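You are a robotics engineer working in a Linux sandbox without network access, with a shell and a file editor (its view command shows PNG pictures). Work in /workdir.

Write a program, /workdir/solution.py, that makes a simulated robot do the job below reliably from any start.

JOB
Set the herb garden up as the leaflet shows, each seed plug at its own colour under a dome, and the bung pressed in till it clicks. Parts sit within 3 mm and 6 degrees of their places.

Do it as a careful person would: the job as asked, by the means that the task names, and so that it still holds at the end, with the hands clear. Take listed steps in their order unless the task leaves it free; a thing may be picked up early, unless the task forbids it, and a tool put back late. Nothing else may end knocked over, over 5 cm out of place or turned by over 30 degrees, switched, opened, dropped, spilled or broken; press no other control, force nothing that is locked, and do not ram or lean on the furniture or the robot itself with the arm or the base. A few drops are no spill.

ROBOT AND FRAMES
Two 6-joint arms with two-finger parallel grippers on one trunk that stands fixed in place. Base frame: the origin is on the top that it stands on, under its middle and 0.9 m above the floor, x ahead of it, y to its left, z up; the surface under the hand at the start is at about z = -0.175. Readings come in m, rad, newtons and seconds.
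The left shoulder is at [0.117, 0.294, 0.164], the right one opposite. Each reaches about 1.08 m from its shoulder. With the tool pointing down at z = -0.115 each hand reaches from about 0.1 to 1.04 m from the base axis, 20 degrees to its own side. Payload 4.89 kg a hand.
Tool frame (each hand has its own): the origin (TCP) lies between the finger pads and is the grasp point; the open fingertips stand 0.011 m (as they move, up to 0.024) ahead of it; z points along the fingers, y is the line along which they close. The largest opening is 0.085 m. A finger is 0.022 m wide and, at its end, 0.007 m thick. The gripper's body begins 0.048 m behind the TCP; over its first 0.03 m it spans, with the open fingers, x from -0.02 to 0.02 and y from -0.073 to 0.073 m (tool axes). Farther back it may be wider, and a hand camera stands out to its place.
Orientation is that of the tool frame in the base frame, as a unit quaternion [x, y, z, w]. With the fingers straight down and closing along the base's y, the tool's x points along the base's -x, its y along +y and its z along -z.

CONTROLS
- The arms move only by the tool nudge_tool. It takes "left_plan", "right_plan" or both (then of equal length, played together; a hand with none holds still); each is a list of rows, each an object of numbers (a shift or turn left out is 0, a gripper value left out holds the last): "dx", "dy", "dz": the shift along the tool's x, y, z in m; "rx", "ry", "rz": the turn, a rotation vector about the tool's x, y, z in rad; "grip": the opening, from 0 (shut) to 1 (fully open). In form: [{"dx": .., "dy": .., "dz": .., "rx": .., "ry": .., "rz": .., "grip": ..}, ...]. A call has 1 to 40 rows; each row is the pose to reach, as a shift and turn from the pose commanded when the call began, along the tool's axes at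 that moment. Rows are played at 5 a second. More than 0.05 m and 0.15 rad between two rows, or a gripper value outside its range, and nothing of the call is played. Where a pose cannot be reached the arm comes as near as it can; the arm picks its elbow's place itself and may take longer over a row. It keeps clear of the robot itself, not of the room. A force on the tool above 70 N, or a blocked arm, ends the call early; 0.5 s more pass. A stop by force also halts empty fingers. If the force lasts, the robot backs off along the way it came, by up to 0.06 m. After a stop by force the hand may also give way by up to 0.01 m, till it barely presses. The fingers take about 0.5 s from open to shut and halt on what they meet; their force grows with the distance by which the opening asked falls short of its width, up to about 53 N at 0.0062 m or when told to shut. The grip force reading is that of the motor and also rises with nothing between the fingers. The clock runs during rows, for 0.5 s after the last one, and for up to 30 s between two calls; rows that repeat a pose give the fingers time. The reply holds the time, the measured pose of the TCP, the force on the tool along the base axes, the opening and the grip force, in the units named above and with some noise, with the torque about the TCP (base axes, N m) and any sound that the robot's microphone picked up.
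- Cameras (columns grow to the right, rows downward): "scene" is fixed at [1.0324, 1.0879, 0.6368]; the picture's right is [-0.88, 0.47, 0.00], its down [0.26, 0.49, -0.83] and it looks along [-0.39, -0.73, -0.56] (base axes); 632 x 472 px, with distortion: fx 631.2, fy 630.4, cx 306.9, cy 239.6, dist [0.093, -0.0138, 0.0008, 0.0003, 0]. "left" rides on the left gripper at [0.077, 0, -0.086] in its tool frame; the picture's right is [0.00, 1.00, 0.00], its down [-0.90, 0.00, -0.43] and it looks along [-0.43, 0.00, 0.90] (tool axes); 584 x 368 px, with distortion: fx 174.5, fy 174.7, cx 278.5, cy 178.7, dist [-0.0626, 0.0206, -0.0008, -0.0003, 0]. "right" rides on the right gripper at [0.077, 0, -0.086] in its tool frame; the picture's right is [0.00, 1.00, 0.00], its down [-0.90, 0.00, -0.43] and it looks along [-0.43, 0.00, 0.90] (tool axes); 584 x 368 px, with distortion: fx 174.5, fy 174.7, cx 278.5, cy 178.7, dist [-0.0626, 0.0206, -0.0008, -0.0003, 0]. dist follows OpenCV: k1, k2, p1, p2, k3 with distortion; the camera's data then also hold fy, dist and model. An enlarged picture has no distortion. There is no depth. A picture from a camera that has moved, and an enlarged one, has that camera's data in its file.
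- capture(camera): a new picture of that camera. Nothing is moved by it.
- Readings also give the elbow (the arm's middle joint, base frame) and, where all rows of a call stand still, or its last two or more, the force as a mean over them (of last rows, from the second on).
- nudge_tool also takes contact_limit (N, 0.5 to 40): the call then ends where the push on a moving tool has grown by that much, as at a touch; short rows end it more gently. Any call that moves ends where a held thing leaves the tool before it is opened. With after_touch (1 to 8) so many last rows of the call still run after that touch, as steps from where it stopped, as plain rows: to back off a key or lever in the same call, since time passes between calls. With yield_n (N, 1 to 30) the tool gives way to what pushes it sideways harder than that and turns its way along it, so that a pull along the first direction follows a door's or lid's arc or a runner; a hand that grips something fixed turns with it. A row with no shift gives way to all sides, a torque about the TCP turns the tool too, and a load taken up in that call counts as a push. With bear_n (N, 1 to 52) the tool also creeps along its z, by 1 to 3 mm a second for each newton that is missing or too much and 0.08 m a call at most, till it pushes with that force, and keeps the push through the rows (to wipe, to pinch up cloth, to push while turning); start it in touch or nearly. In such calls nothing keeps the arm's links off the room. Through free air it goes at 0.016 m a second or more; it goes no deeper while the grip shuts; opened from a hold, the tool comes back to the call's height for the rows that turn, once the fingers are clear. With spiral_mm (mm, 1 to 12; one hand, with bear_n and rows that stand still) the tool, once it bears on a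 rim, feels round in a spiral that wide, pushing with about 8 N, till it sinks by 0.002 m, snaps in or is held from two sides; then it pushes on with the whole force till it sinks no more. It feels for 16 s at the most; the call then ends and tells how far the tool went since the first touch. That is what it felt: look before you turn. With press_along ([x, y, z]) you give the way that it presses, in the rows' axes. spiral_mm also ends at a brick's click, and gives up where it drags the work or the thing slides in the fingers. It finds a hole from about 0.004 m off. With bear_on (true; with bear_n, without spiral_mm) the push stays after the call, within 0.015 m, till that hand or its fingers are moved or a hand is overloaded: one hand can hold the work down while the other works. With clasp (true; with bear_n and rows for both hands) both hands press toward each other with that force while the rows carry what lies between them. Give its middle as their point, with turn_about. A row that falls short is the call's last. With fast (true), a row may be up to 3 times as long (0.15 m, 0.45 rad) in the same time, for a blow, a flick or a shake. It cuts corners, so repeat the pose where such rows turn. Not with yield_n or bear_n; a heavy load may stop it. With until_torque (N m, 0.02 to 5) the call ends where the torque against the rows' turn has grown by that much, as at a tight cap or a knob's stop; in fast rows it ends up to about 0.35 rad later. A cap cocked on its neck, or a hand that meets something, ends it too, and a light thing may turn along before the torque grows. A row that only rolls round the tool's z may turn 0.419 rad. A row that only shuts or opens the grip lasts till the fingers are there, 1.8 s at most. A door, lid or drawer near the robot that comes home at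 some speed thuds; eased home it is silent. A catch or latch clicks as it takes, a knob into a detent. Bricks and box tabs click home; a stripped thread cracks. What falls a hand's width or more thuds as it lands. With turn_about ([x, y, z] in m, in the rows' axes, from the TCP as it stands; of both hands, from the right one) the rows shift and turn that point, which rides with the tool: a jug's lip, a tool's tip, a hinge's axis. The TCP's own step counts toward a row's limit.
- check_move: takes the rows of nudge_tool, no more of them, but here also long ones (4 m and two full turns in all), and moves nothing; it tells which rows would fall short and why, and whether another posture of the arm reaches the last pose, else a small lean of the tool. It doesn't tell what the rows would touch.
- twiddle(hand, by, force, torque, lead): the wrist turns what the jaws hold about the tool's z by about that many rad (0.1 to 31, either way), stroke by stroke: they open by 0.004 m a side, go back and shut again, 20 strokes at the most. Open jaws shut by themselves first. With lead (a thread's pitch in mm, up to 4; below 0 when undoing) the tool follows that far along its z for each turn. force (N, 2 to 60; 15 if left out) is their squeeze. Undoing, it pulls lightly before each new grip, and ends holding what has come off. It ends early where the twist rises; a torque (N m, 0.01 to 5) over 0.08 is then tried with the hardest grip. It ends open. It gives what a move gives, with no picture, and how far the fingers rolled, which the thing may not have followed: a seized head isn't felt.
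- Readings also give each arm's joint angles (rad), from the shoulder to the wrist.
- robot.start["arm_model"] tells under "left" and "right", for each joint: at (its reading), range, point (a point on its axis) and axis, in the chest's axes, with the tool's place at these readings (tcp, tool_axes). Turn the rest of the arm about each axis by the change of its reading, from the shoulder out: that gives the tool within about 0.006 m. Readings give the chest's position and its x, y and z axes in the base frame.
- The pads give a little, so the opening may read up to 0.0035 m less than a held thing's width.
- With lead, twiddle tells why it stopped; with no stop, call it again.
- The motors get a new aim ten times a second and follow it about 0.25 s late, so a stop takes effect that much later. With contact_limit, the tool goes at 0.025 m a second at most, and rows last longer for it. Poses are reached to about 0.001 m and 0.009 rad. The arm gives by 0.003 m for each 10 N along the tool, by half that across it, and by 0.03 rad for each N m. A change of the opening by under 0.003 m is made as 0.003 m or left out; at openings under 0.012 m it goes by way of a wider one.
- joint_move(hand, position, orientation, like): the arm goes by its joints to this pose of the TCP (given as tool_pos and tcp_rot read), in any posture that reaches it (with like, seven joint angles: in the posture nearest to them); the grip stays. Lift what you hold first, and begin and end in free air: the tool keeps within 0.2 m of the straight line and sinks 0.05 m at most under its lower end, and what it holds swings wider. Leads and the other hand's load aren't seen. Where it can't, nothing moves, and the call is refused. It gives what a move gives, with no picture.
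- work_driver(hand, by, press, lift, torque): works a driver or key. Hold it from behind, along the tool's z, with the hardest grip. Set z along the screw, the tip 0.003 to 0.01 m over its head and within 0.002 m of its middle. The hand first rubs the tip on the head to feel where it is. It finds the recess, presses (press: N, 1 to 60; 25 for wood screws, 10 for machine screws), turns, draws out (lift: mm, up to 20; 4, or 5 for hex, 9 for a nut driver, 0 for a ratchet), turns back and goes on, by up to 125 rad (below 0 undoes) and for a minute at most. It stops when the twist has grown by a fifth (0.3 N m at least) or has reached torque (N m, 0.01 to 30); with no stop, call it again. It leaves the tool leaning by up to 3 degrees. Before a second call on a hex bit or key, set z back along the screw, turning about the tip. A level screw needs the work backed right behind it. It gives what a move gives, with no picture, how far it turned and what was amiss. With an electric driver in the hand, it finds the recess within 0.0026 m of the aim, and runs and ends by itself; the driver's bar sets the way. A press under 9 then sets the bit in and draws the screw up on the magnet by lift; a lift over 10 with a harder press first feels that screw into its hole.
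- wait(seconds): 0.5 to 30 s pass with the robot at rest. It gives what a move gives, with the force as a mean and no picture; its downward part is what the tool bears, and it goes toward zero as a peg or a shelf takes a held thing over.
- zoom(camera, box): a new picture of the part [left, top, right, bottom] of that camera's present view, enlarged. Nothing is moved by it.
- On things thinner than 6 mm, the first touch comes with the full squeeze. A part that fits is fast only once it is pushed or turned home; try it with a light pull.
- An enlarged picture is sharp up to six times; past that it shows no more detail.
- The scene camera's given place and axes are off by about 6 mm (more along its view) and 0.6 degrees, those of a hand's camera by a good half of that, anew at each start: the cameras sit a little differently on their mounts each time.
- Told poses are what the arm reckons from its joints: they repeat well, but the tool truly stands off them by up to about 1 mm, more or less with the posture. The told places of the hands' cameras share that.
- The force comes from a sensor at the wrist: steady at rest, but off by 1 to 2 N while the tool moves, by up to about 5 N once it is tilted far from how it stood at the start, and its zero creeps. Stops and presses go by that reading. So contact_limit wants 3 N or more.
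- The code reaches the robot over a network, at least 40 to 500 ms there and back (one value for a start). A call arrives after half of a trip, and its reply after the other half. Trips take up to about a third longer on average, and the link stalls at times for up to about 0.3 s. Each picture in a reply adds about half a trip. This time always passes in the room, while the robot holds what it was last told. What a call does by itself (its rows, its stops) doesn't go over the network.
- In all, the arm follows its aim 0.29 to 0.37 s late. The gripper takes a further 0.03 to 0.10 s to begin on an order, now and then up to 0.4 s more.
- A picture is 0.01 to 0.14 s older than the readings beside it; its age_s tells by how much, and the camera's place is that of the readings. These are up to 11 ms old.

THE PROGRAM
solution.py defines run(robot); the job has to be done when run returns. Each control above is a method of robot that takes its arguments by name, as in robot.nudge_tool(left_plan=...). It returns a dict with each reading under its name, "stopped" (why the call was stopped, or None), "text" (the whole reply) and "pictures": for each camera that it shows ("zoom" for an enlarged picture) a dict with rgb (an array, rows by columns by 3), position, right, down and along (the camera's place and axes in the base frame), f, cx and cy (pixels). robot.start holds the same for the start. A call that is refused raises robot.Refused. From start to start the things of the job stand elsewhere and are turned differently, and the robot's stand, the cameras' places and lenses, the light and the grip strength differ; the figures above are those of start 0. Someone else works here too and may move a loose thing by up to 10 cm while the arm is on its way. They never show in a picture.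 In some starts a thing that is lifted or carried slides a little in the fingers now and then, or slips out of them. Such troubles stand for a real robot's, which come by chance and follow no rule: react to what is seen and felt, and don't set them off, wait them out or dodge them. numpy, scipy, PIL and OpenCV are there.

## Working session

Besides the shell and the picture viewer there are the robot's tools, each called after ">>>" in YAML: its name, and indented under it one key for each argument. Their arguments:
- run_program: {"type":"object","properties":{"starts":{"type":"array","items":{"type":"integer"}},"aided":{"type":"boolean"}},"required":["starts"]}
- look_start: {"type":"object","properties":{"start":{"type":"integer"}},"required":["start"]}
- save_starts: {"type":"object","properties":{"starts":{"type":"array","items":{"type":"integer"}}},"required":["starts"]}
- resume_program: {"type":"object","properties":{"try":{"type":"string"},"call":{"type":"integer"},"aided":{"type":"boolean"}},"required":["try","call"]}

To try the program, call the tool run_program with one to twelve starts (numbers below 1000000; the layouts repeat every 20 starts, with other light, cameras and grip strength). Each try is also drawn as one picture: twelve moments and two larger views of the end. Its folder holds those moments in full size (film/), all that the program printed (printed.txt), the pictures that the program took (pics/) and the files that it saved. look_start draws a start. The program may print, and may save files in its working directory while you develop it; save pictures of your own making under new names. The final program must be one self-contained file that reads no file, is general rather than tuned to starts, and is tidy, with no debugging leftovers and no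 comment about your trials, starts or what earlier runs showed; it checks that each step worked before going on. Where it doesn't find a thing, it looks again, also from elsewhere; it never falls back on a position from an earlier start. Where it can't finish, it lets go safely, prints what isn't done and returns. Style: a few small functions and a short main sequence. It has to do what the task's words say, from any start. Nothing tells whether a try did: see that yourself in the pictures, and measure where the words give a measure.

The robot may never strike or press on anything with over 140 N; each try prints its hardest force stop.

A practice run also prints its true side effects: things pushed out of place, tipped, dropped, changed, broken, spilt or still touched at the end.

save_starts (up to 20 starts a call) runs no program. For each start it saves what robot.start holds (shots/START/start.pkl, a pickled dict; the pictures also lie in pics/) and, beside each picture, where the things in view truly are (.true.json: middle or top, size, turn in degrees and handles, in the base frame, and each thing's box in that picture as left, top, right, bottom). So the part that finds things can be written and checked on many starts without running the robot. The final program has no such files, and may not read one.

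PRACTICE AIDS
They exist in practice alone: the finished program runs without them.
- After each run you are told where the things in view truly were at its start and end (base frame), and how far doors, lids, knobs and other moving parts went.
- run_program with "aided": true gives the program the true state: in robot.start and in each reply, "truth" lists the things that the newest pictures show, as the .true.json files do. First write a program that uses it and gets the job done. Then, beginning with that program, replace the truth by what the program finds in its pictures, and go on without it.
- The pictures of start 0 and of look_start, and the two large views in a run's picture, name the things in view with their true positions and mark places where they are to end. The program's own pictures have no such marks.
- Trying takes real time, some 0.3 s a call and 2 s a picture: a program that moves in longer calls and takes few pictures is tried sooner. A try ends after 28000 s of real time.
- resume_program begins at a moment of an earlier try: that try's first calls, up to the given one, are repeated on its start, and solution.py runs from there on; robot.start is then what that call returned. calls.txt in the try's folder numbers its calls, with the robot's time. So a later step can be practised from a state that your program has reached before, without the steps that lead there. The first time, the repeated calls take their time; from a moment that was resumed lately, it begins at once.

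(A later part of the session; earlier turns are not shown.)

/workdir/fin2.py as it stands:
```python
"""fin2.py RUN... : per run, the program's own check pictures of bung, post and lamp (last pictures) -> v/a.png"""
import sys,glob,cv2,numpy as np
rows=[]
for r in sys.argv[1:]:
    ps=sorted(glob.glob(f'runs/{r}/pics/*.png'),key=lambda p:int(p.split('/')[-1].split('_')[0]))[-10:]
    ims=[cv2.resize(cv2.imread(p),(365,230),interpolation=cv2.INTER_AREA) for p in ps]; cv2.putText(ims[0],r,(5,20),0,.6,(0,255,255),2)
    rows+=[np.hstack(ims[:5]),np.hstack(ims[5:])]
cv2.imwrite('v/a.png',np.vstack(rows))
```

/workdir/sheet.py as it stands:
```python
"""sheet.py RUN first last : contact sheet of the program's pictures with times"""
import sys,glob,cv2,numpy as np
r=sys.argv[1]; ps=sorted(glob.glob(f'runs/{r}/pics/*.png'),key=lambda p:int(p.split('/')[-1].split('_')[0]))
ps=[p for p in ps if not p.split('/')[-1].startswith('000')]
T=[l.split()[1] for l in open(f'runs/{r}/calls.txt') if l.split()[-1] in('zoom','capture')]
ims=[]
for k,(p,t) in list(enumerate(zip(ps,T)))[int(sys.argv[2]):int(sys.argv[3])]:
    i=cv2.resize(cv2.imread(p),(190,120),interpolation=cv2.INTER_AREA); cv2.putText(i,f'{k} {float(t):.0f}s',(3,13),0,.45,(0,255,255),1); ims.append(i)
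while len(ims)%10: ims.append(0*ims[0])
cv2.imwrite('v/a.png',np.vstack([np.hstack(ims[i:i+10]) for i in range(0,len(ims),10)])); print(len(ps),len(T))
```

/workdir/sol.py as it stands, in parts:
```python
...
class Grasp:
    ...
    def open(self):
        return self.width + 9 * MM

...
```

View /workdir/v/s_044_start8214.png

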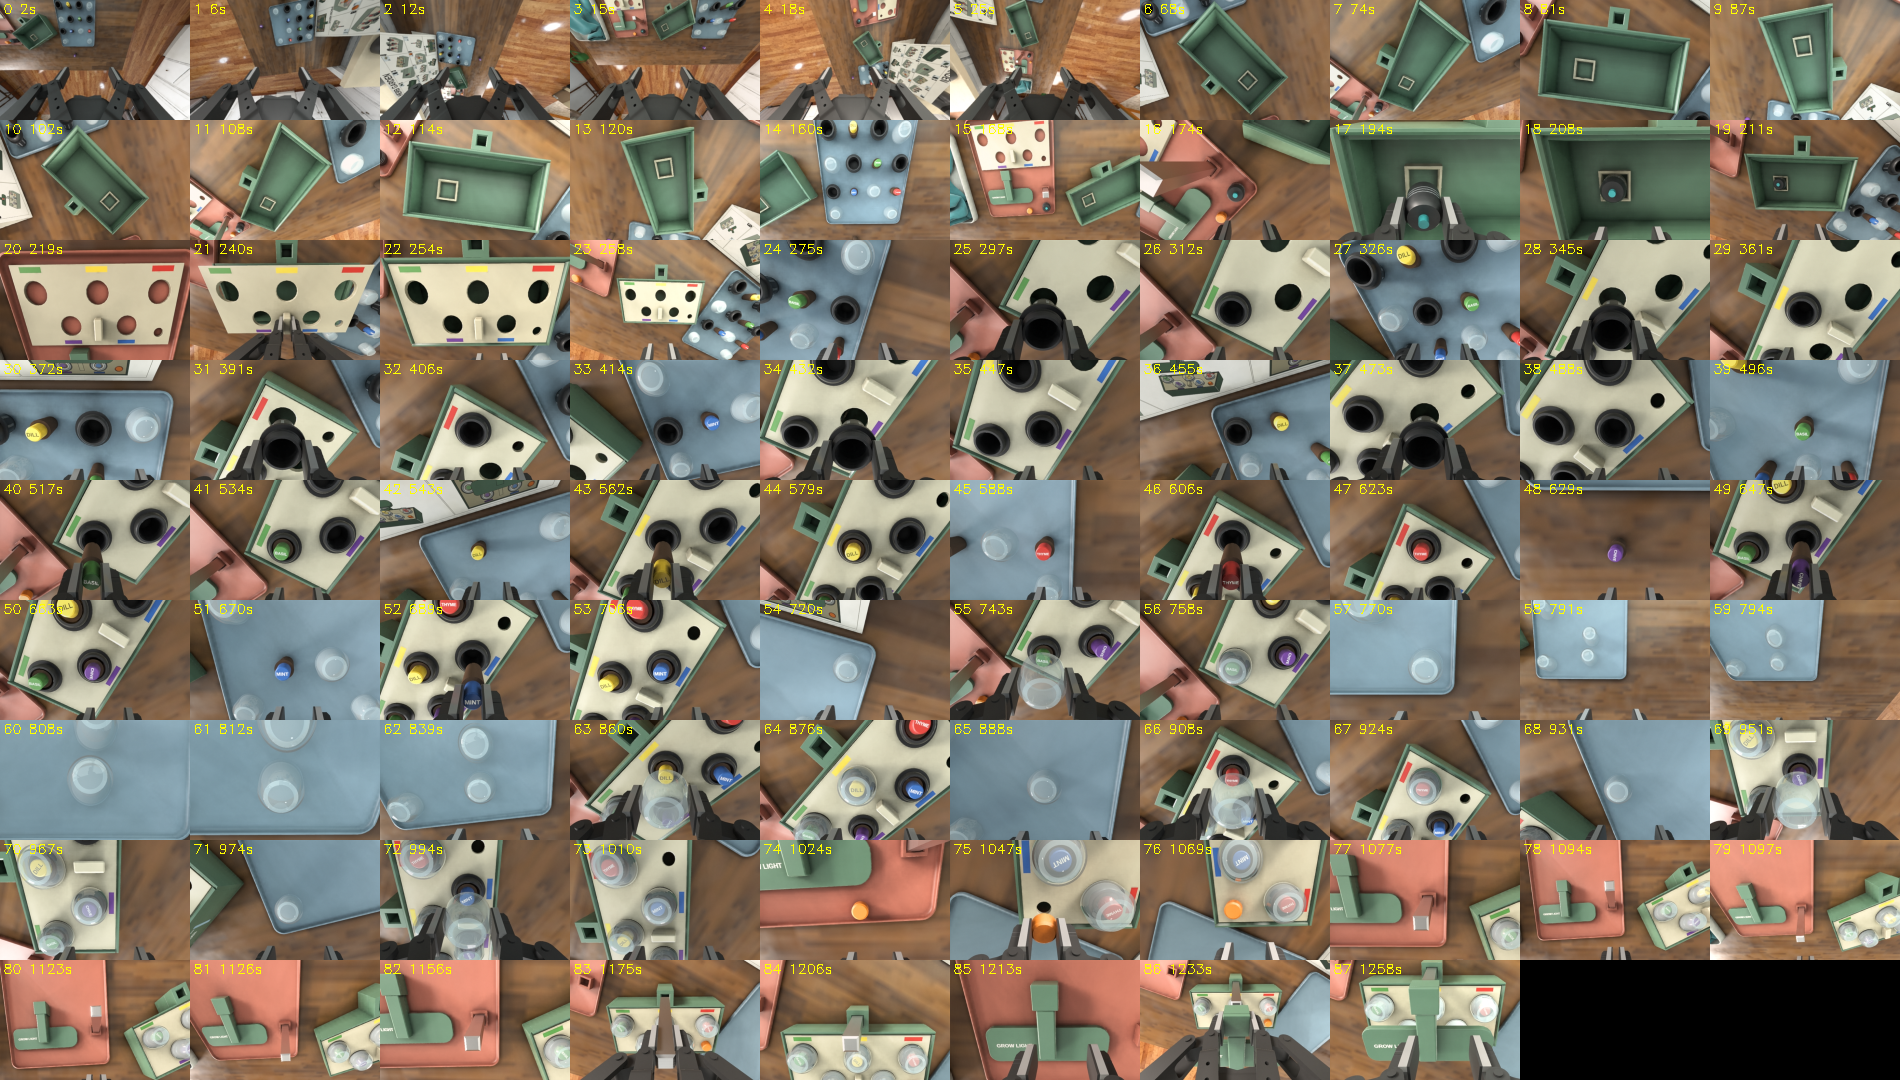

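View /workdir/v/s_045_start8316.png

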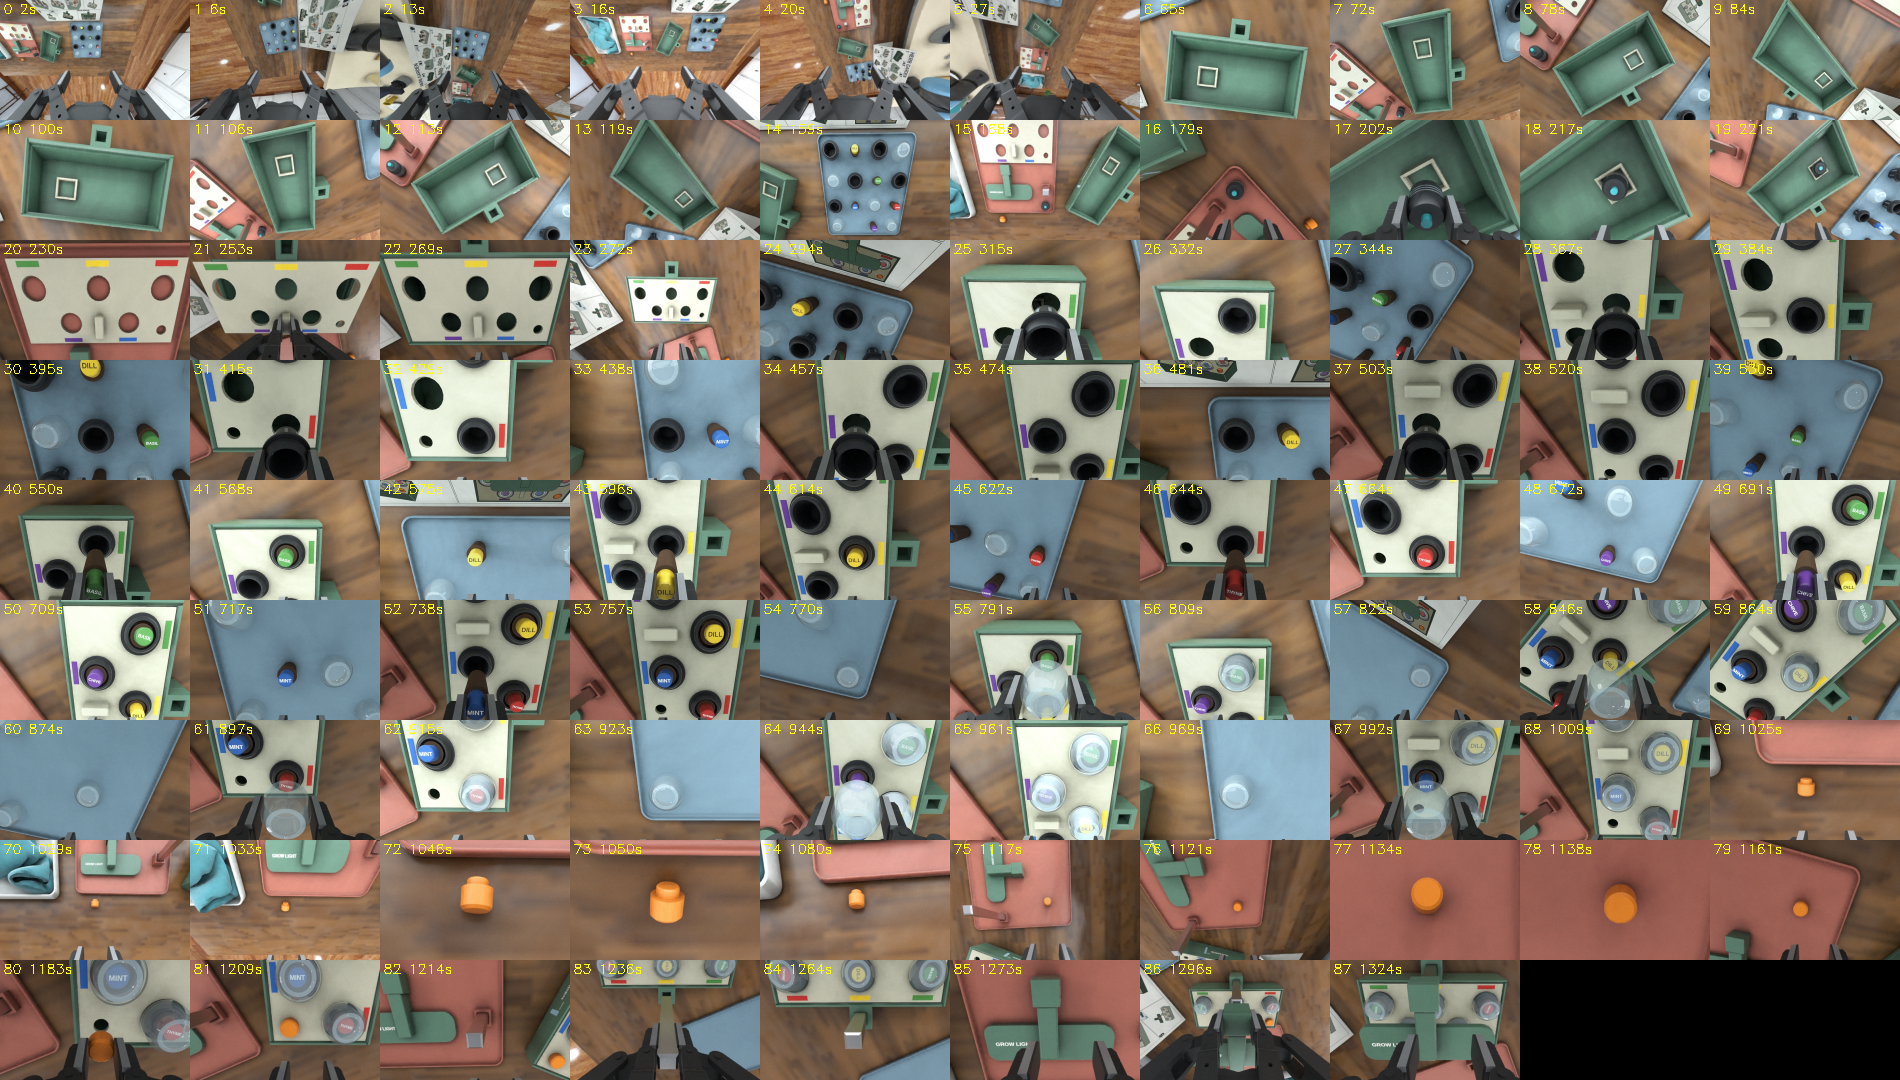

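View /workdir/v/s_047_start8510.png

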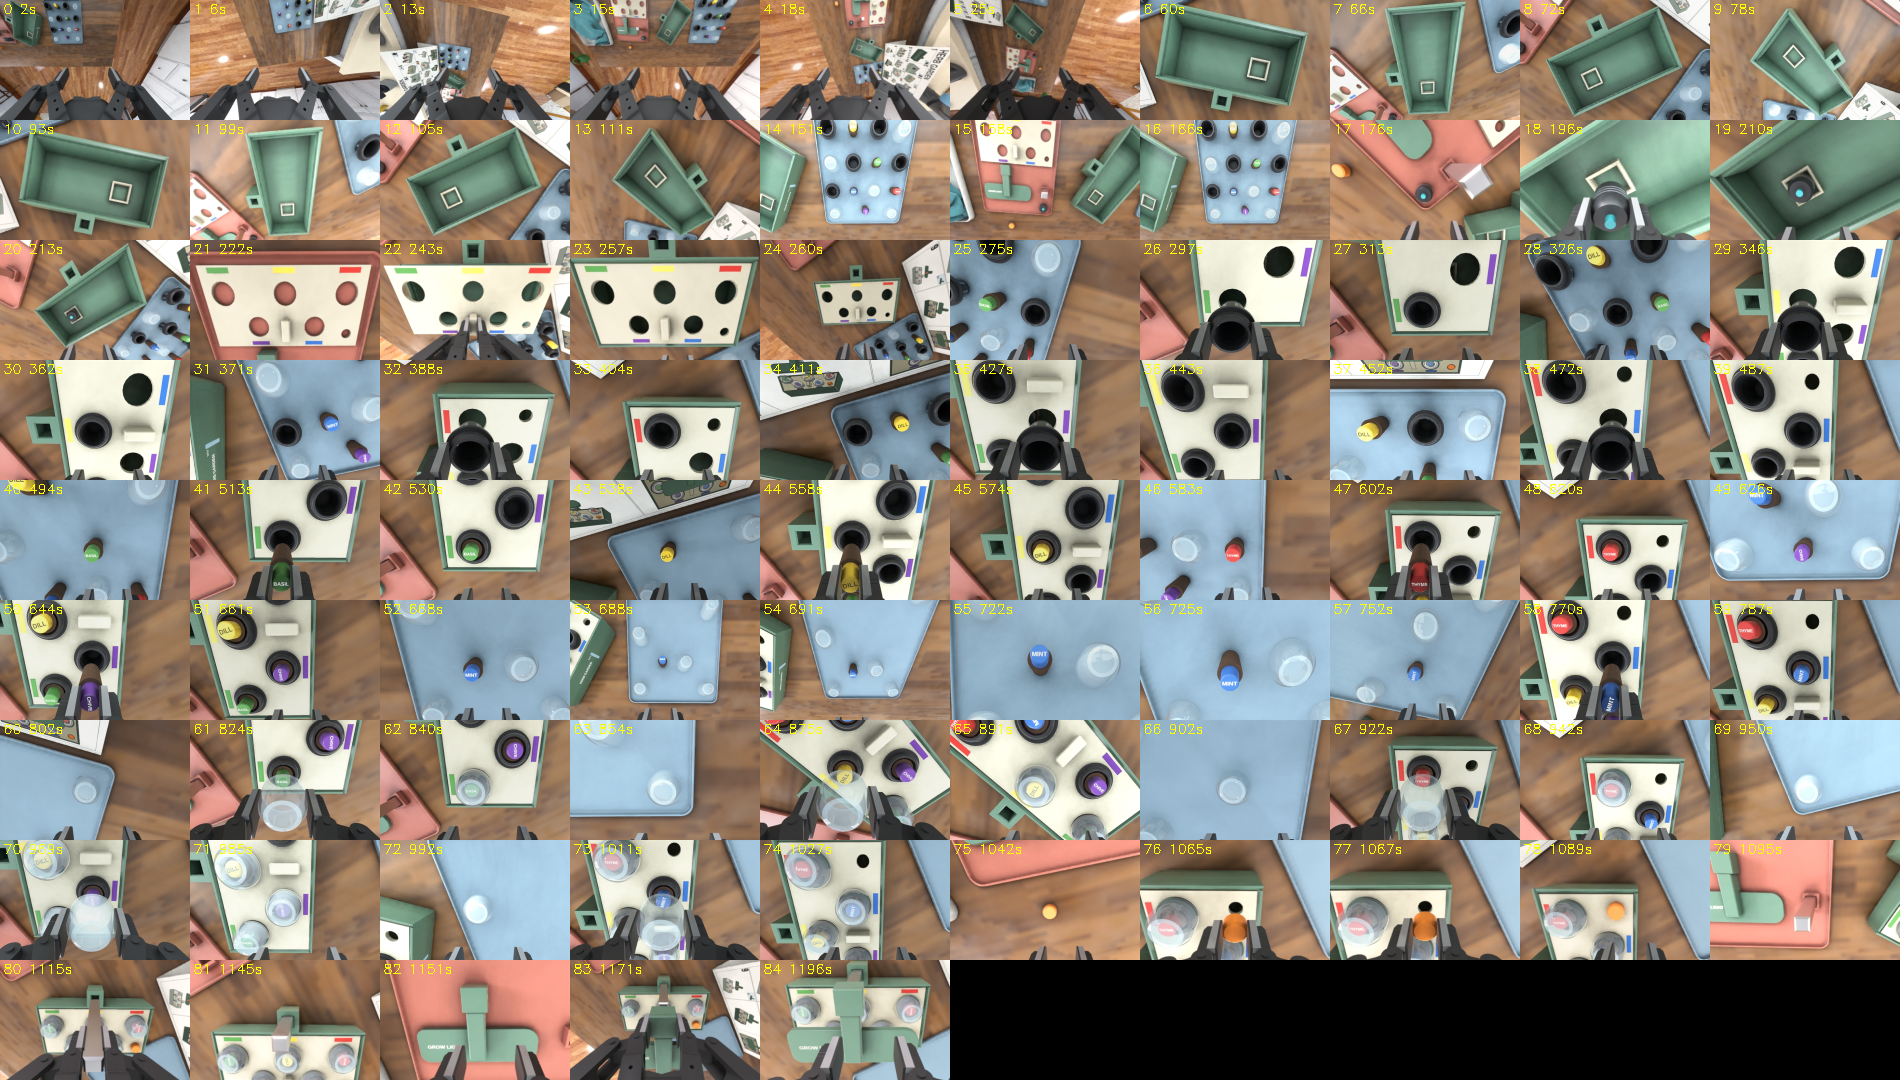

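```bash
cd /workdir && for r in runs/048_*; do echo "== $r"; cat $r/printed.txt; done; for r in 048_start8613 048_start8615 048_start8618 048_start8619; do python3 sheet.py $r 0 200; cp v/a.png v/s_$r.png; done; python3 fin2.py 048_start8613 048_start8615 048_start8618 048_start8619
cat > retries.py <<'E'
"""per run: number of moves between successive pictures; search pairs (two zooms one move apart, >2.5 s) are marked"""
import glob,sys
for r in sorted(sum((glob.glob(f'runs/{p}_*') for p in sys.argv[1:]),[])):
    L=[l.split() for l in open(r+'/calls.txt')]
    P=[];n=0
    for l in L:
        if l[-1] in('zoom','capture'): P.append((float(l[1]),n,l[-1])); n=0
        else: n+=1
    out=[]
    for k in range(16,len(P)-3):
        if P[k+1][1]==1 and P[k+2][1]<=2 and P[k+3][1]==1 and 2.5<P[k+1][0]-P[k][0]<7 and 2.5<P[k+3][0]-P[k+2][0]<7 and not(out and k-out[-1][0]<4):
            out.append((k,round(P[k][0]),P[k][1]))
    print(r,len(P),'searches (pic, t, moves before):',out,'captures',[k for k,p in enumerate(P) if p[2]=='capture' and k>5])
E
python3 retries.py 044 045 046 047 048
```

```text
== runs/048_start8613
== runs/048_start8615
== runs/048_start8618
== runs/048_start8619
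83 83
83 83
77 77
78 78
runs/044_start8200 80 searches (pic, t, moves before): [] captures []
runs/044_start8207 83 searches (pic, t, moves before): [(28, 376, 10)] captures []
runs/044_start8211 168 searches (pic, t, moves before): [(20, 245, 13), (97, 1508, 12), (104, 1609, 1), (150, 2172, 1)] captures [79, 95, 111, 119, 127, 132, 139, 152, 162]
runs/044_start8214 88 searches (pic, t, moves before): [(58, 791, 10), (78, 1094, 8)] captures []
runs/045_start8301 83 searches (pic, t, moves before): [(28, 403, 10)] captures []
runs/045_start8305 79 searches (pic, t, moves before): [] captures []
runs/045_start8308 83 searches (pic, t, moves before): [] captures [19]
runs/045_start8316 88 searches (pic, t, moves before): [(70, 1029, 1), (75, 1117, 13)] captures []
runs/046_start8402 84 searches (pic, t, moves before): [] captures []
runs/046_start8409 80 searches (pic, t, moves before): [] captures []
runs/046_start8412 80 searches (pic, t, moves before): [] captures []
runs/046_start8417 88 searches (pic, t, moves before): [(21, 281, 9), (63, 951, 8)] captures []
runs/047_start8503 80 searches (pic, t, moves before): [] captures []
runs/047_start8504 78 searches (pic, t, moves before): [] captures []
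runs/047_start8506 78 searches (pic, t, moves before): [] captures []
runs/047_start8510 85 searches (pic, t, moves before): [(53, 688, 10)] captures []
runs/048_start8613 83 searches (pic, t, moves before): [] captures [19]
runs/048_start8615 83 searches (pic, t, moves before): [(25, 312, 10)] captures []
runs/048_start8618 77 searches (pic, t, moves before): [] captures []
runs/048_start8619 78 searches (pic, t, moves before): [] captures []
```

View /workdir/v/a.png

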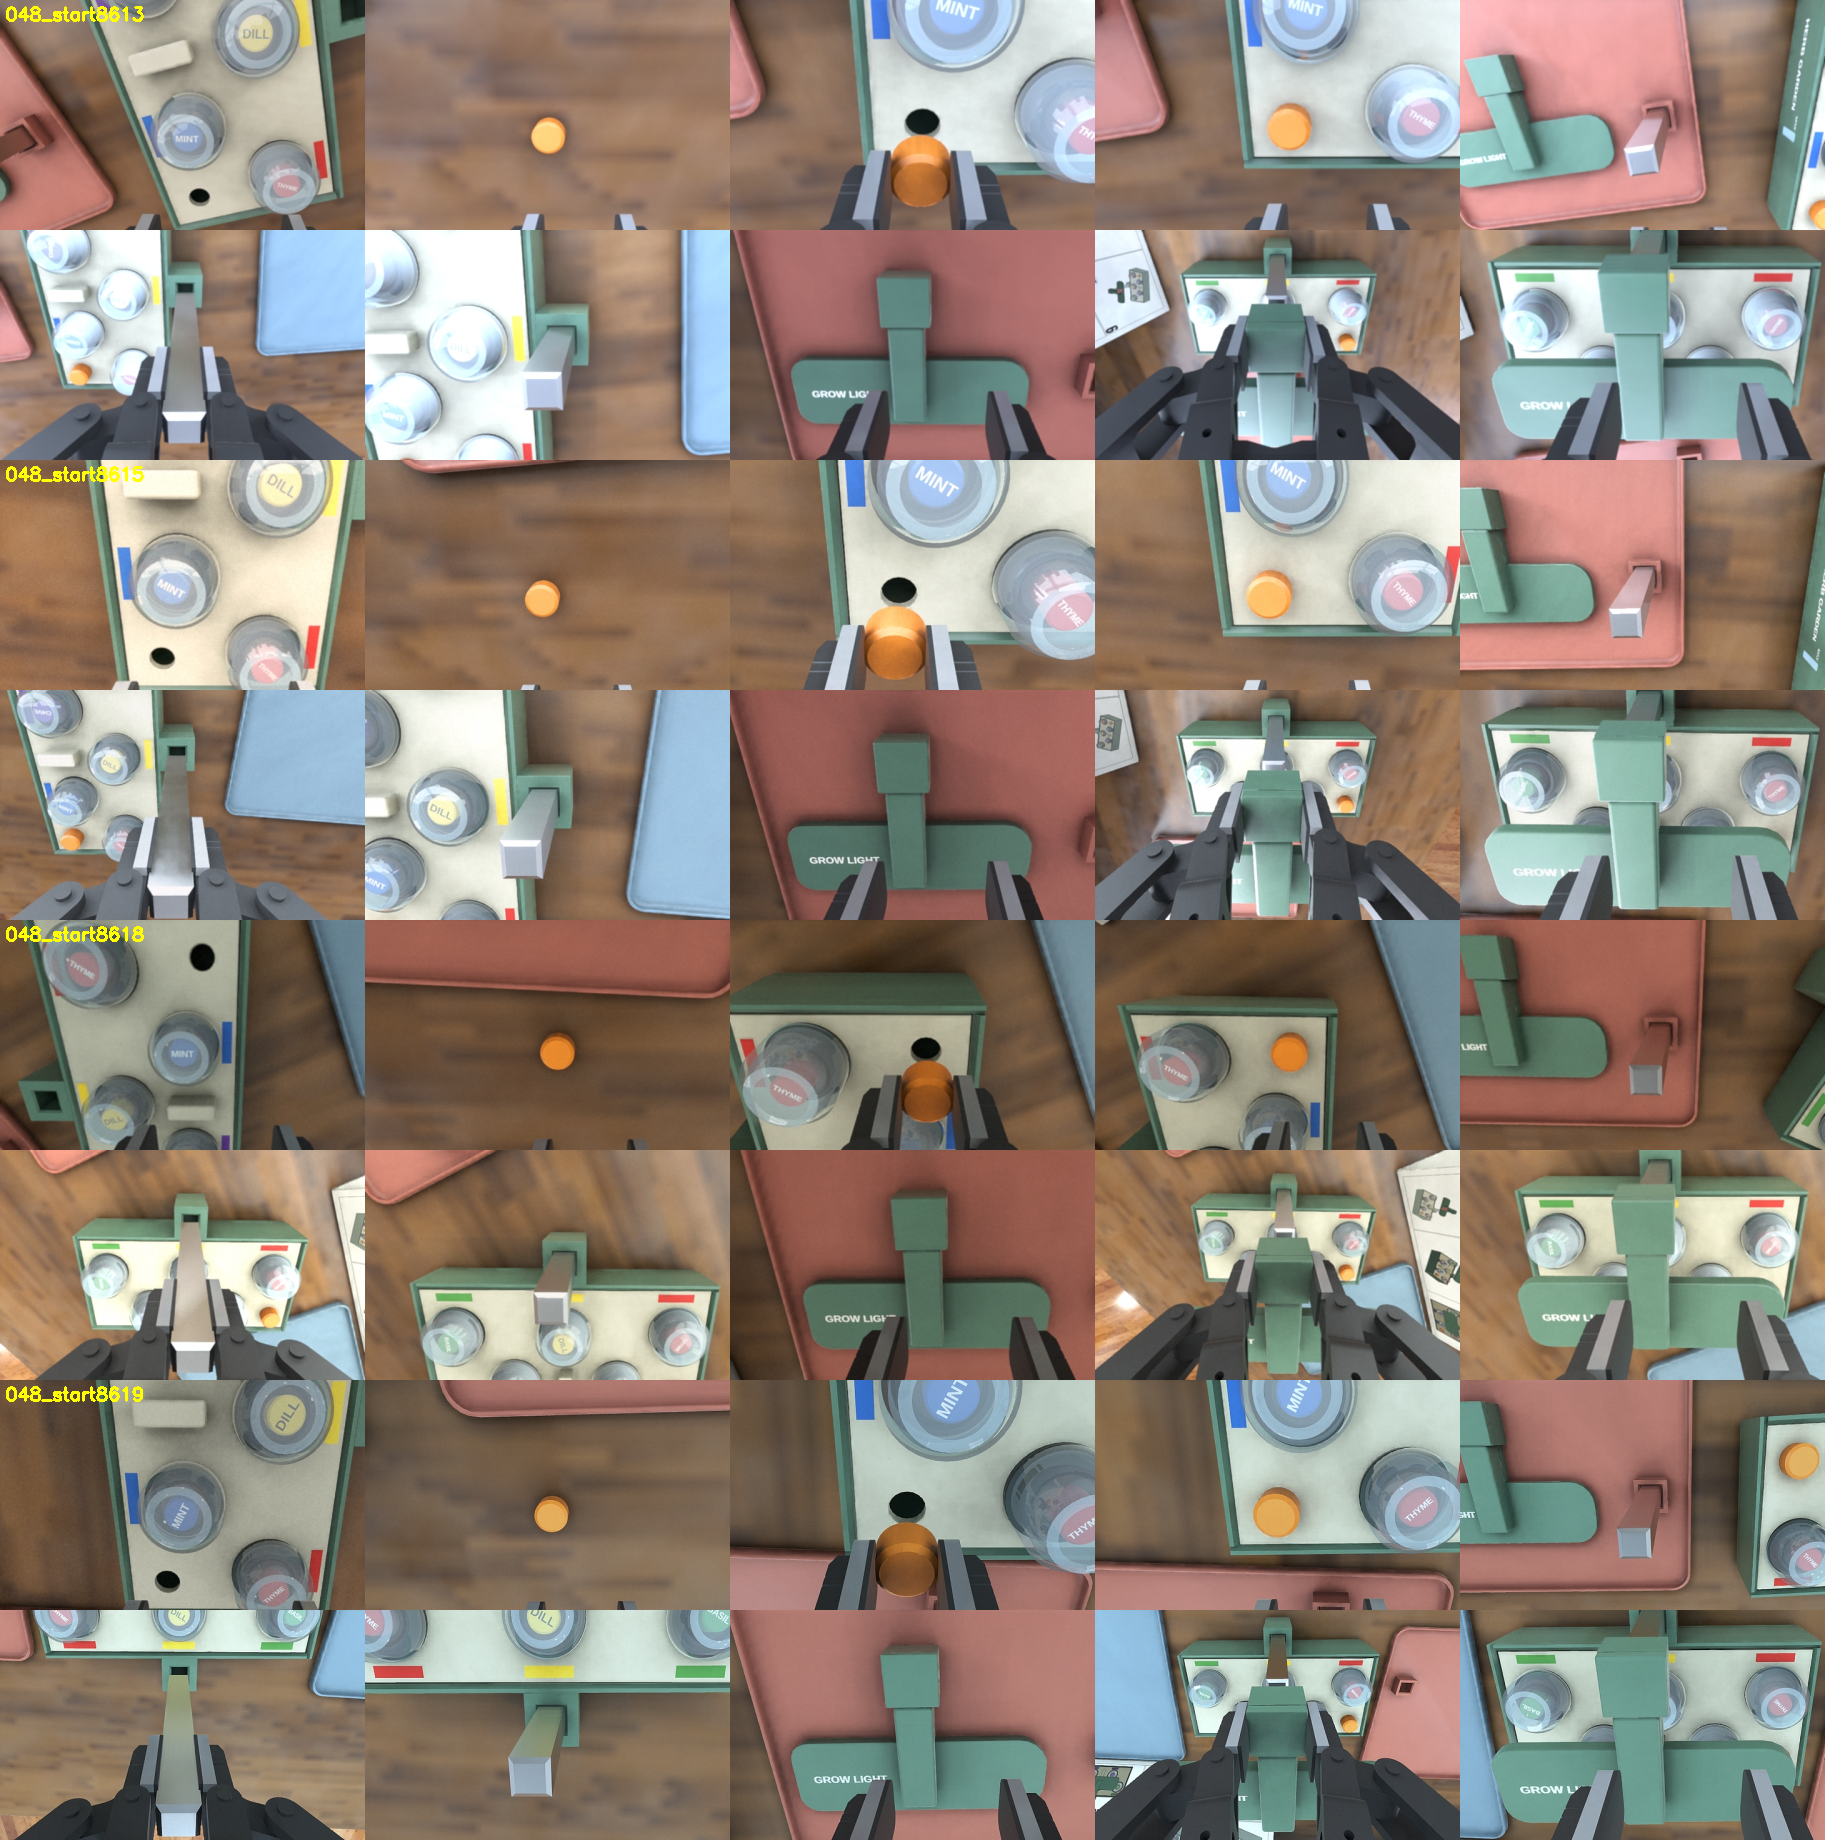

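```bash
cd /workdir && cat > strip.py <<'E'
"""strip.py RUN:k,k,k ... : chosen program pictures, one row per argument"""
import sys,glob,cv2,numpy as np
rows=[]
for a in sys.argv[1:]:
    r,ks=a.split(':'); ps=sorted(glob.glob(f'runs/{r}/pics/*.png'),key=lambda p:int(p.split('/')[-1].split('_')[0]))
    ps=[p for p in ps if not p.split('/')[-1].startswith('000')]
    ims=[]
    for k in map(int,ks.split(',')):
        i=cv2.resize(cv2.imread(ps[k]),(438,276),interpolation=cv2.INTER_AREA); cv2.putText(i,f'{r[-4:]} {k} {ps[k].split("/")[-1]}',(3,16),0,.55,(0,255,255),2); ims.append(i)
    rows.append(np.hstack(ims))
cv2.imwrite('v/a.png',np.vstack(rows))
E
python3 strip.py 044_start8207:27,28,30,32 044_start8211:19,20,22,24 045_start8301:27,28,30,32 048_start8615:24,25,27,29 044_start8211:102,103,104,106; cat src/c_arm.py | sed -n 60,196p; cat dv.py t1.py
```

```text
    @property
    def pose(self):
        result = frame(self.readings[self.name + '_tool_pos'])
        result[:3, :3] = Rotation.from_quat(self.readings[self.name + '_tcp_rot']).as_matrix()
        return result

    @property
    def opening(self):
        return self.readings[self.name + '_opening']

    @property
    def force(self):
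        return np.array(self.readings[self.name + '_wrist_force'])

    @property
    def overloaded(self):
        """Whether too great a force stopped the last move."""
        return 'passed its limit' in (self.readings['stopped'] or '')

    def balls(self, tool, opening):
        """Balls that cover the arm with the tool at this pose, and the wrist's roll; None out of reach."""
        wrist = tool[:3, 3] - .242 * tool[:3, 2]
        span = wrist - self.base
        if np.hypot(*span[:2]) < .25:
            return None
        swing = np.arctan2(span[1], span[0]) + self.side * np.arcsin(.1333 / np.hypot(*span[:2]))
        out = np.array([np.cos(swing), np.sin(swing), 0])
        inward = self.side * np.cross(out, UP)
        link = self.side * np.cross(inward, tool[:3, 2])
        link /= np.linalg.norm(link)
        knuckle = wrist - .1 * link
        reach = complex((knuckle - self.base) @ out, knuckle[2] - self.base[2])
        roll = np.arctan2(link @ tool[:3, 1], -link @ tool[:3, 0])
        if not .2 < abs(reach) < .8 or abs(roll) > 2.9:
            return None
        rise = np.angle(reach) + np.arccos((abs(reach) ** 2 + .425 ** 2 - .392 ** 2) / (2 * .425 * abs(reach)))
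        elbow = self.base + .425 * (np.cos(rise) * out + np.sin(rise) * UP)
        limbs = [(wrist, tool[:3, 3] - .15 * tool[:3, 2], .05), (knuckle + .015 * inward, wrist, .058),
                 (knuckle - .15 * inward, knuckle, .058), (elbow, knuckle - .127 * inward, .058),
                 (self.base + .138 * inward, elbow + .138 * inward, .072), (self.base, self.base + .14 * inward, .075)]
        hand = gripper_balls(opening)
        return np.vstack([np.c_[carry(tool, hand[:, :3]), hand[:, 3]]]
                         + [np.c_[np.linspace(a, b, 6), np.full(6, r)] for a, b, r in limbs]), roll

    def sweep(self, start, end):
        """Poses along an arc round the arm's base, with the wrist rolling within its range."""
        def polar(pose):
            place = complex(*(pose[:2, 3] - self.base[:2]))
            swing = np.angle(place) + self.side * np.arcsin(min(.1333 / abs(place), 1))
            return np.r_[np.angle(place), abs(place), pose[2, 3], swing + wrap(heading(pose) - swing),
                         turn_of(spin(-heading(pose)) @ pose @ DOWN)]
        a, b = polar(start), polar(end)
        change = abs(b - a)
        count = int(max((change[0] * max(a[1], b[1]) + change[1] + change[2]) / .04, change[3:].sum() / .135)) + 1
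        return [frame((self.base[0] + r * np.cos(az), self.base[1] + r * np.sin(az), z), (0, 0, yaw))
                @ frame(turn=tilt) @ DOWN for az, r, z, yaw, *tilt in np.linspace(a, b, count + 1)[1:]]

    def nudge(self, rows, **options):
        before = self.pose
        reply = self.robot.nudge_tool(**{self.name + '_plan': rows}, **options)
        self.readings.update(reply)
        self.clicked |= any(sound in reply.get('heard', '') for sound in ('snap', 'click'))
        if self.held and not self.grasp.is_made(self.opening):
            kind, self.held = self.held.kind, None
            raise Slipped(Thing(kind, self.pose @ self.hold), Thing(kind, before @ self.hold))
        return reply

    def follow(self, poses, opening=None, **options):
        """Plays the poses and tells whether it got through them."""
        size = 38 if options else 20
        for first in range(0, len(poses), size):
            part = between(self.pose, poses[first], .045, .145) + poses[first + 1:first + size]
            rows = [row(inverse(self.pose) @ pose) for pose in part]
            if opening is not None:
                rows[0]['grip'] = float(np.clip(opening / WIDEST, 0, 1))
            if self.nudge(rows, **options)['stopped'] or gap(self.pose, part[-1]) > 15 * MM:
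                return False
        return True

    def move(self, goal, opening=None):
        return self.follow(between(self.pose, goal, .03) + [goal] * 2, opening)

    def settle(self, goal):
        """Moves to the goal and takes out what is left of the error."""
        for _ in range(3):
            if not self.move(goal) or (gap(self.pose, goal) < .3 * MM and skew(self.pose, goal) < .004):
                break

    def feel(self, goal, force, step=2 * MM):
        """Goes slowly to the goal and tells whether it met something on the way."""
        return not self.follow(between(self.pose, goal, step), contact_limit=force)

    def grip(self, opening):
        self.nudge([{'grip': float(np.clip(opening / WIDEST, 0, 1))}] * 2)

    def wiggle(self):
        """Feels round for the mouth of the hole on whose rim the held part stands."""
        self.nudge([{}] * 2, bear_n=10, spiral_mm=3, press_along=(-self.pose[2, :3]).tolist())

    def press(self):
        """Presses down ever harder until there is a click, and keeps the tool from wandering under the load."""
        spot, zero = self.pose[:3, 3], self.force

        def push(newtons):
            shift = GIVE * (self.force - zero - newtons * UP) + (spot - self.pose[:3, 3]) * (1, 1, 0)
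            self.nudge([row(frame(shift @ self.pose[:3, :3]))] * 2)

        for newtons in range(7, 57, 7):
            if not self.clicked:
                push(newtons)
        push(0)
        push(0)

    def look(self, points=None):
        """A picture of the hand's camera, enlarged round the points if any are given."""
        if points is None:
            picture = self.robot.capture(camera=self.name)['pictures'][self.name]
        else:
            self.lens.told = self.pose @ self.mount
            size, pixels = self.lens.size, np.clip(self.lens.project(points), 0, self.lens.size)
            half = size * np.clip(((np.ptp(pixels, axis=0) + 12) / size).max(), 1 / 6, 1) / 2
            middle = np.clip((pixels.min(0) + pixels.max(0)) / 2, half, size - half)
            box = np.rint(np.r_[middle - half, middle + half]).astype(int).tolist()
            picture = self.robot.zoom(camera=self.name, box=box)['pictures']['zoom']
        return View(picture, self.pose, self.opening, self.correction, self.cast)

    def look_round(self, pose):
        """Pictures in three directions from about this pose."""
        for yaw in (0, -1.4, 1.4):
            self.move(pose @ spin(yaw))
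            yield self.look()

    def viewpoint(self, target, distance, yaw, lean=0):
        """The tool pose from which the camera sees the target clear of the fingers."""
        tool = pointing((0, 0, 0), yaw, lean)
        return frame(target - carry(tool @ self.mount, distance * np.array([0, -.34, .94]))) @ tool
import numpy as np, cv2, pickle, json, time
from sol import *
from mont import mont
def tool_of(d,h):
    T=np.eye(4); T[:3,:3]=Rotation.from_quat(d[h+'_tcp_rot']).as_matrix(); T[:3,3]=d[h+'_tool_pos']; return T
def mkview(pic,tool,op,cal=None,cast=None):
    v=View(pic,tool,op,np.zeros(6) if cal is None else cal,np.ones(3) if cast is None else cast); v.rgb=pic['rgb']; return v
def draw(v,things,sc=1,others=(),mask=True,lab=True):
    im=np.ascontiguousarray(v.rgb[...,::-1])
    if mask:
        c,_=cv2.findContours(v.clear.astype(np.uint8),cv2.RETR_LIST,cv2.CHAIN_APPROX_NONE); im=cv2.drawContours(im.copy(),c,-1,(255,255,0),1)
    im=cv2.resize(im,None,fx=sc,fy=sc,interpolation=cv2.INTER_CUBIC)
    for t in things:
        P=v.edges(t,[o for o in others if o is not t])[0]; U=v.project(P)
        for u in U:
            if abs(u).max()<3000: cv2.circle(im,(int(((u[0]+.5)*sc-.5)*16),int(((u[1]+.5)*sc-.5)*16)),12,(255,0,255),-1,cv2.LINE_AA,4)
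        u=v.project(t.pose[:3,3])*sc
        if lab and abs(u).max()<3000: cv2.putText(im,'%s %.2f'%(t.kind[:4],t.score),(int(u[0])+8,int(u[1])),0,0.4,(0,255,255),1,cv2.LINE_AA)
    return im
NAMES={'herb garden tank':'tank','little water pump':'pump','planting deck':'deck','black net cup':'cup','clear sprouting dome':'dome','basil seed plug':'green','dill seed plug':'yellow','thyme seed plug':'red','chive seed plug':'purple','mint seed plug':'blue'}
def truth_things(T):
    out=[]
    for t in T:
        k=NAMES.get(t['name'])
        if k:
            p=frame([*t['centre'][:2],t['foot_top_z'][0]],(0,0,np.radians(t['yaw'])))
            if k=='tank': p=p@frame((0,-.017,0))
            out.append(Thing(k,p))
    return out
def yaw_of(p): return np.degrees(np.arctan2(p[1,0],p[0,0]))
import glob
class Log:
    def __init__(s,run):
        s.dir=sorted(glob.glob(f'/workdir/runs/{run}*'))[0]; s.L=pickle.load(open(s.dir+'/log.pkl','rb')); s.V=s.L['views']; s.fits=s.L['fits']
        s.cal={h:np.zeros(6) for h in('left','right')}
        s.cast={h:np.ones(3) for h in('left','right')}
        for v in s.V: s.cal[v['hand']]=v['cal']; s.cast[v['hand']]=v.get('cast',np.ones(3))
    def view(s,i,cal='last'):
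        d=s.V[i]; pic=dict(d['pic'],rgb=cv2.imdecode(d['png'],1))
        c=s.cal[d['hand']].copy() if isinstance(cal,str) else (np.zeros(6) if cal is None else cal)
        v=mkview(pic,d['tool'],d['opening'],c,s.cast[d['hand']]); v.id=i; v.hand=d['hand']; v.tool=d['tool']; v.truth=truth_things(d['truth'] or []) if d.get('truth') else []; return v

def recal(L,TT):
    """calibrate offline from views 6..13 with the tank started at its true pose"""
    for idx in ((6,7,8,9),(10,11,12,13)):
        h=L.V[idx[0]]['hand']; c=np.zeros(6); vs=[L.view(i,c) for i in idx]; t=Thing('tank',TT[0].pose.copy())
        fit(t,vs,(12,8,5,3,2,1.5,1),STANDING*(1,1,1,1,1,1),camera=c); L.cal[h]=c; print(h,(c*1000).round(1),round(t.score,2),((t.pose-TT[0].pose)[:3,3]*1000).round(1))
def truth0(r):
    n=int(r.split('start')[1])%20
    return truth_things(json.load(open(f'/workdir/shots/{n}/pics/000_scene.true.json'))['things'])

from scipy.optimize import least_squares
import sol
def tune(kind,build,p0,items,widths,free=(1,1,0,0,0,1),quiet=False):
    """items: list of (pose, views, others). Fits shape params (dict) and poses together."""
    keys=list(p0); p=np.array([p0[k] for k in keys],float); free=np.flatnonzero(free); poses=[it[0].copy() for it in items]
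    mk=lambda p: build(type('P',(),dict(zip(keys,p))))
    for w in widths:
        SHAPES[kind]=mk(p); M=[]
        for n,(pose,it) in enumerate(zip(poses,items)):
            t=Thing(kind,pose)
            for v in it[1]:
                pts,px,nr,wt=v.match(t,w*MM,it[2] if len(it)>2 else ())
                if not len(pts): continue
                eye=carry(inverse(pose),v.pose[:3,3]); rows=t.shape.edges(eye)[:,:3]
                idx=np.linalg.norm(pts[:,None]-rows,axis=2).argmin(1); M.append((n,v,eye,idx,px,nr,np.sqrt(wt),rows))
        # linearise the shape
        D=[]
        for j in range(len(p)):
            q=p.copy(); q[j]+=1e-3; sh=mk(q); d=[]
            for m in M:
                r=sh.edges(m[2])[:,:3]; near=np.linalg.norm(m[7][m[3]][:,None]-r,axis=2).argmin(1); e=(r[near]-m[7][m[3]])/1e-3; e[np.linalg.norm(e,axis=1)>.02]=0; d.append(e)
            D.append(d)
        def mv(x,n):
            u=np.zeros(6); u[free]=x[len(p)+n*len(free):][:len(free)]; return poses[n]@frame(u[:3]*MM,u[3:]*.01)
        def res(x):
            out=[]
            for i,(n,v,eye,idx,px,nr,wt,rows) in enumerate(M):
                P=rows[idx]+sum(D[j][i]*x[j] for j in range(len(p))); out.append(((v.project(carry(mv(x,n),P))-px)*nr).sum(1)*wt)
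            return np.concatenate(out+[x*.05])
        r=least_squares(res,np.zeros(len(p)+len(items)*len(free)),loss='cauchy',f_scale=max(.6,.15*w*MM/items[0][1][0].pixel(poses[0][:3,3])),max_nfev=8)
        poses=[mv(r.x,n) for n in range(len(items))]; p=p+r.x[:len(p)]
    SHAPES[kind]=mk(p); print(kind,{k:round(float(x),2) for k,x in zip(keys,p)},'med res',np.median(abs(r.fun)).round(2))
    return [Thing(kind,q,judge(Thing(kind,q),it[1])) for q,it in zip(poses,items)]
def crop(v,things,size=460,k=.7,on=None,show=True):
    U=v.project((on or things[0]).points()); c=(U.min(0)+U.max(0))/2; h=np.ptp(U,axis=0).max()*k
    sc=size/(2*h); im=draw(v,things if show else [],sc,mask=False,lab=False); im=cv2.copyMakeBorder(im,900,900,900,900,0)
    x,y=np.clip((c-h)*sc+900,0,None).astype(int); return im[y:y+size,x:x+size].copy()
from dv import *
import sys
L=Log(sys.argv[1]); idx=list(map(int,sys.argv[2:]))
ims=[]
for i in idx:
    v=L.view(i); im=np.ascontiguousarray(v.rgb[...,::-1]); cv2.putText(im,str(i)+v.hand,(5,20),0,.6,(0,255,255),2); ims.append(cv2.resize(im,(584,368)))
while len(ims)%3: ims.append(ims[0]*0)
cv2.imwrite('v/a.png',np.vstack([np.hstack(ims[k:k+3]) for k in range(0,len(ims),3)]))
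```

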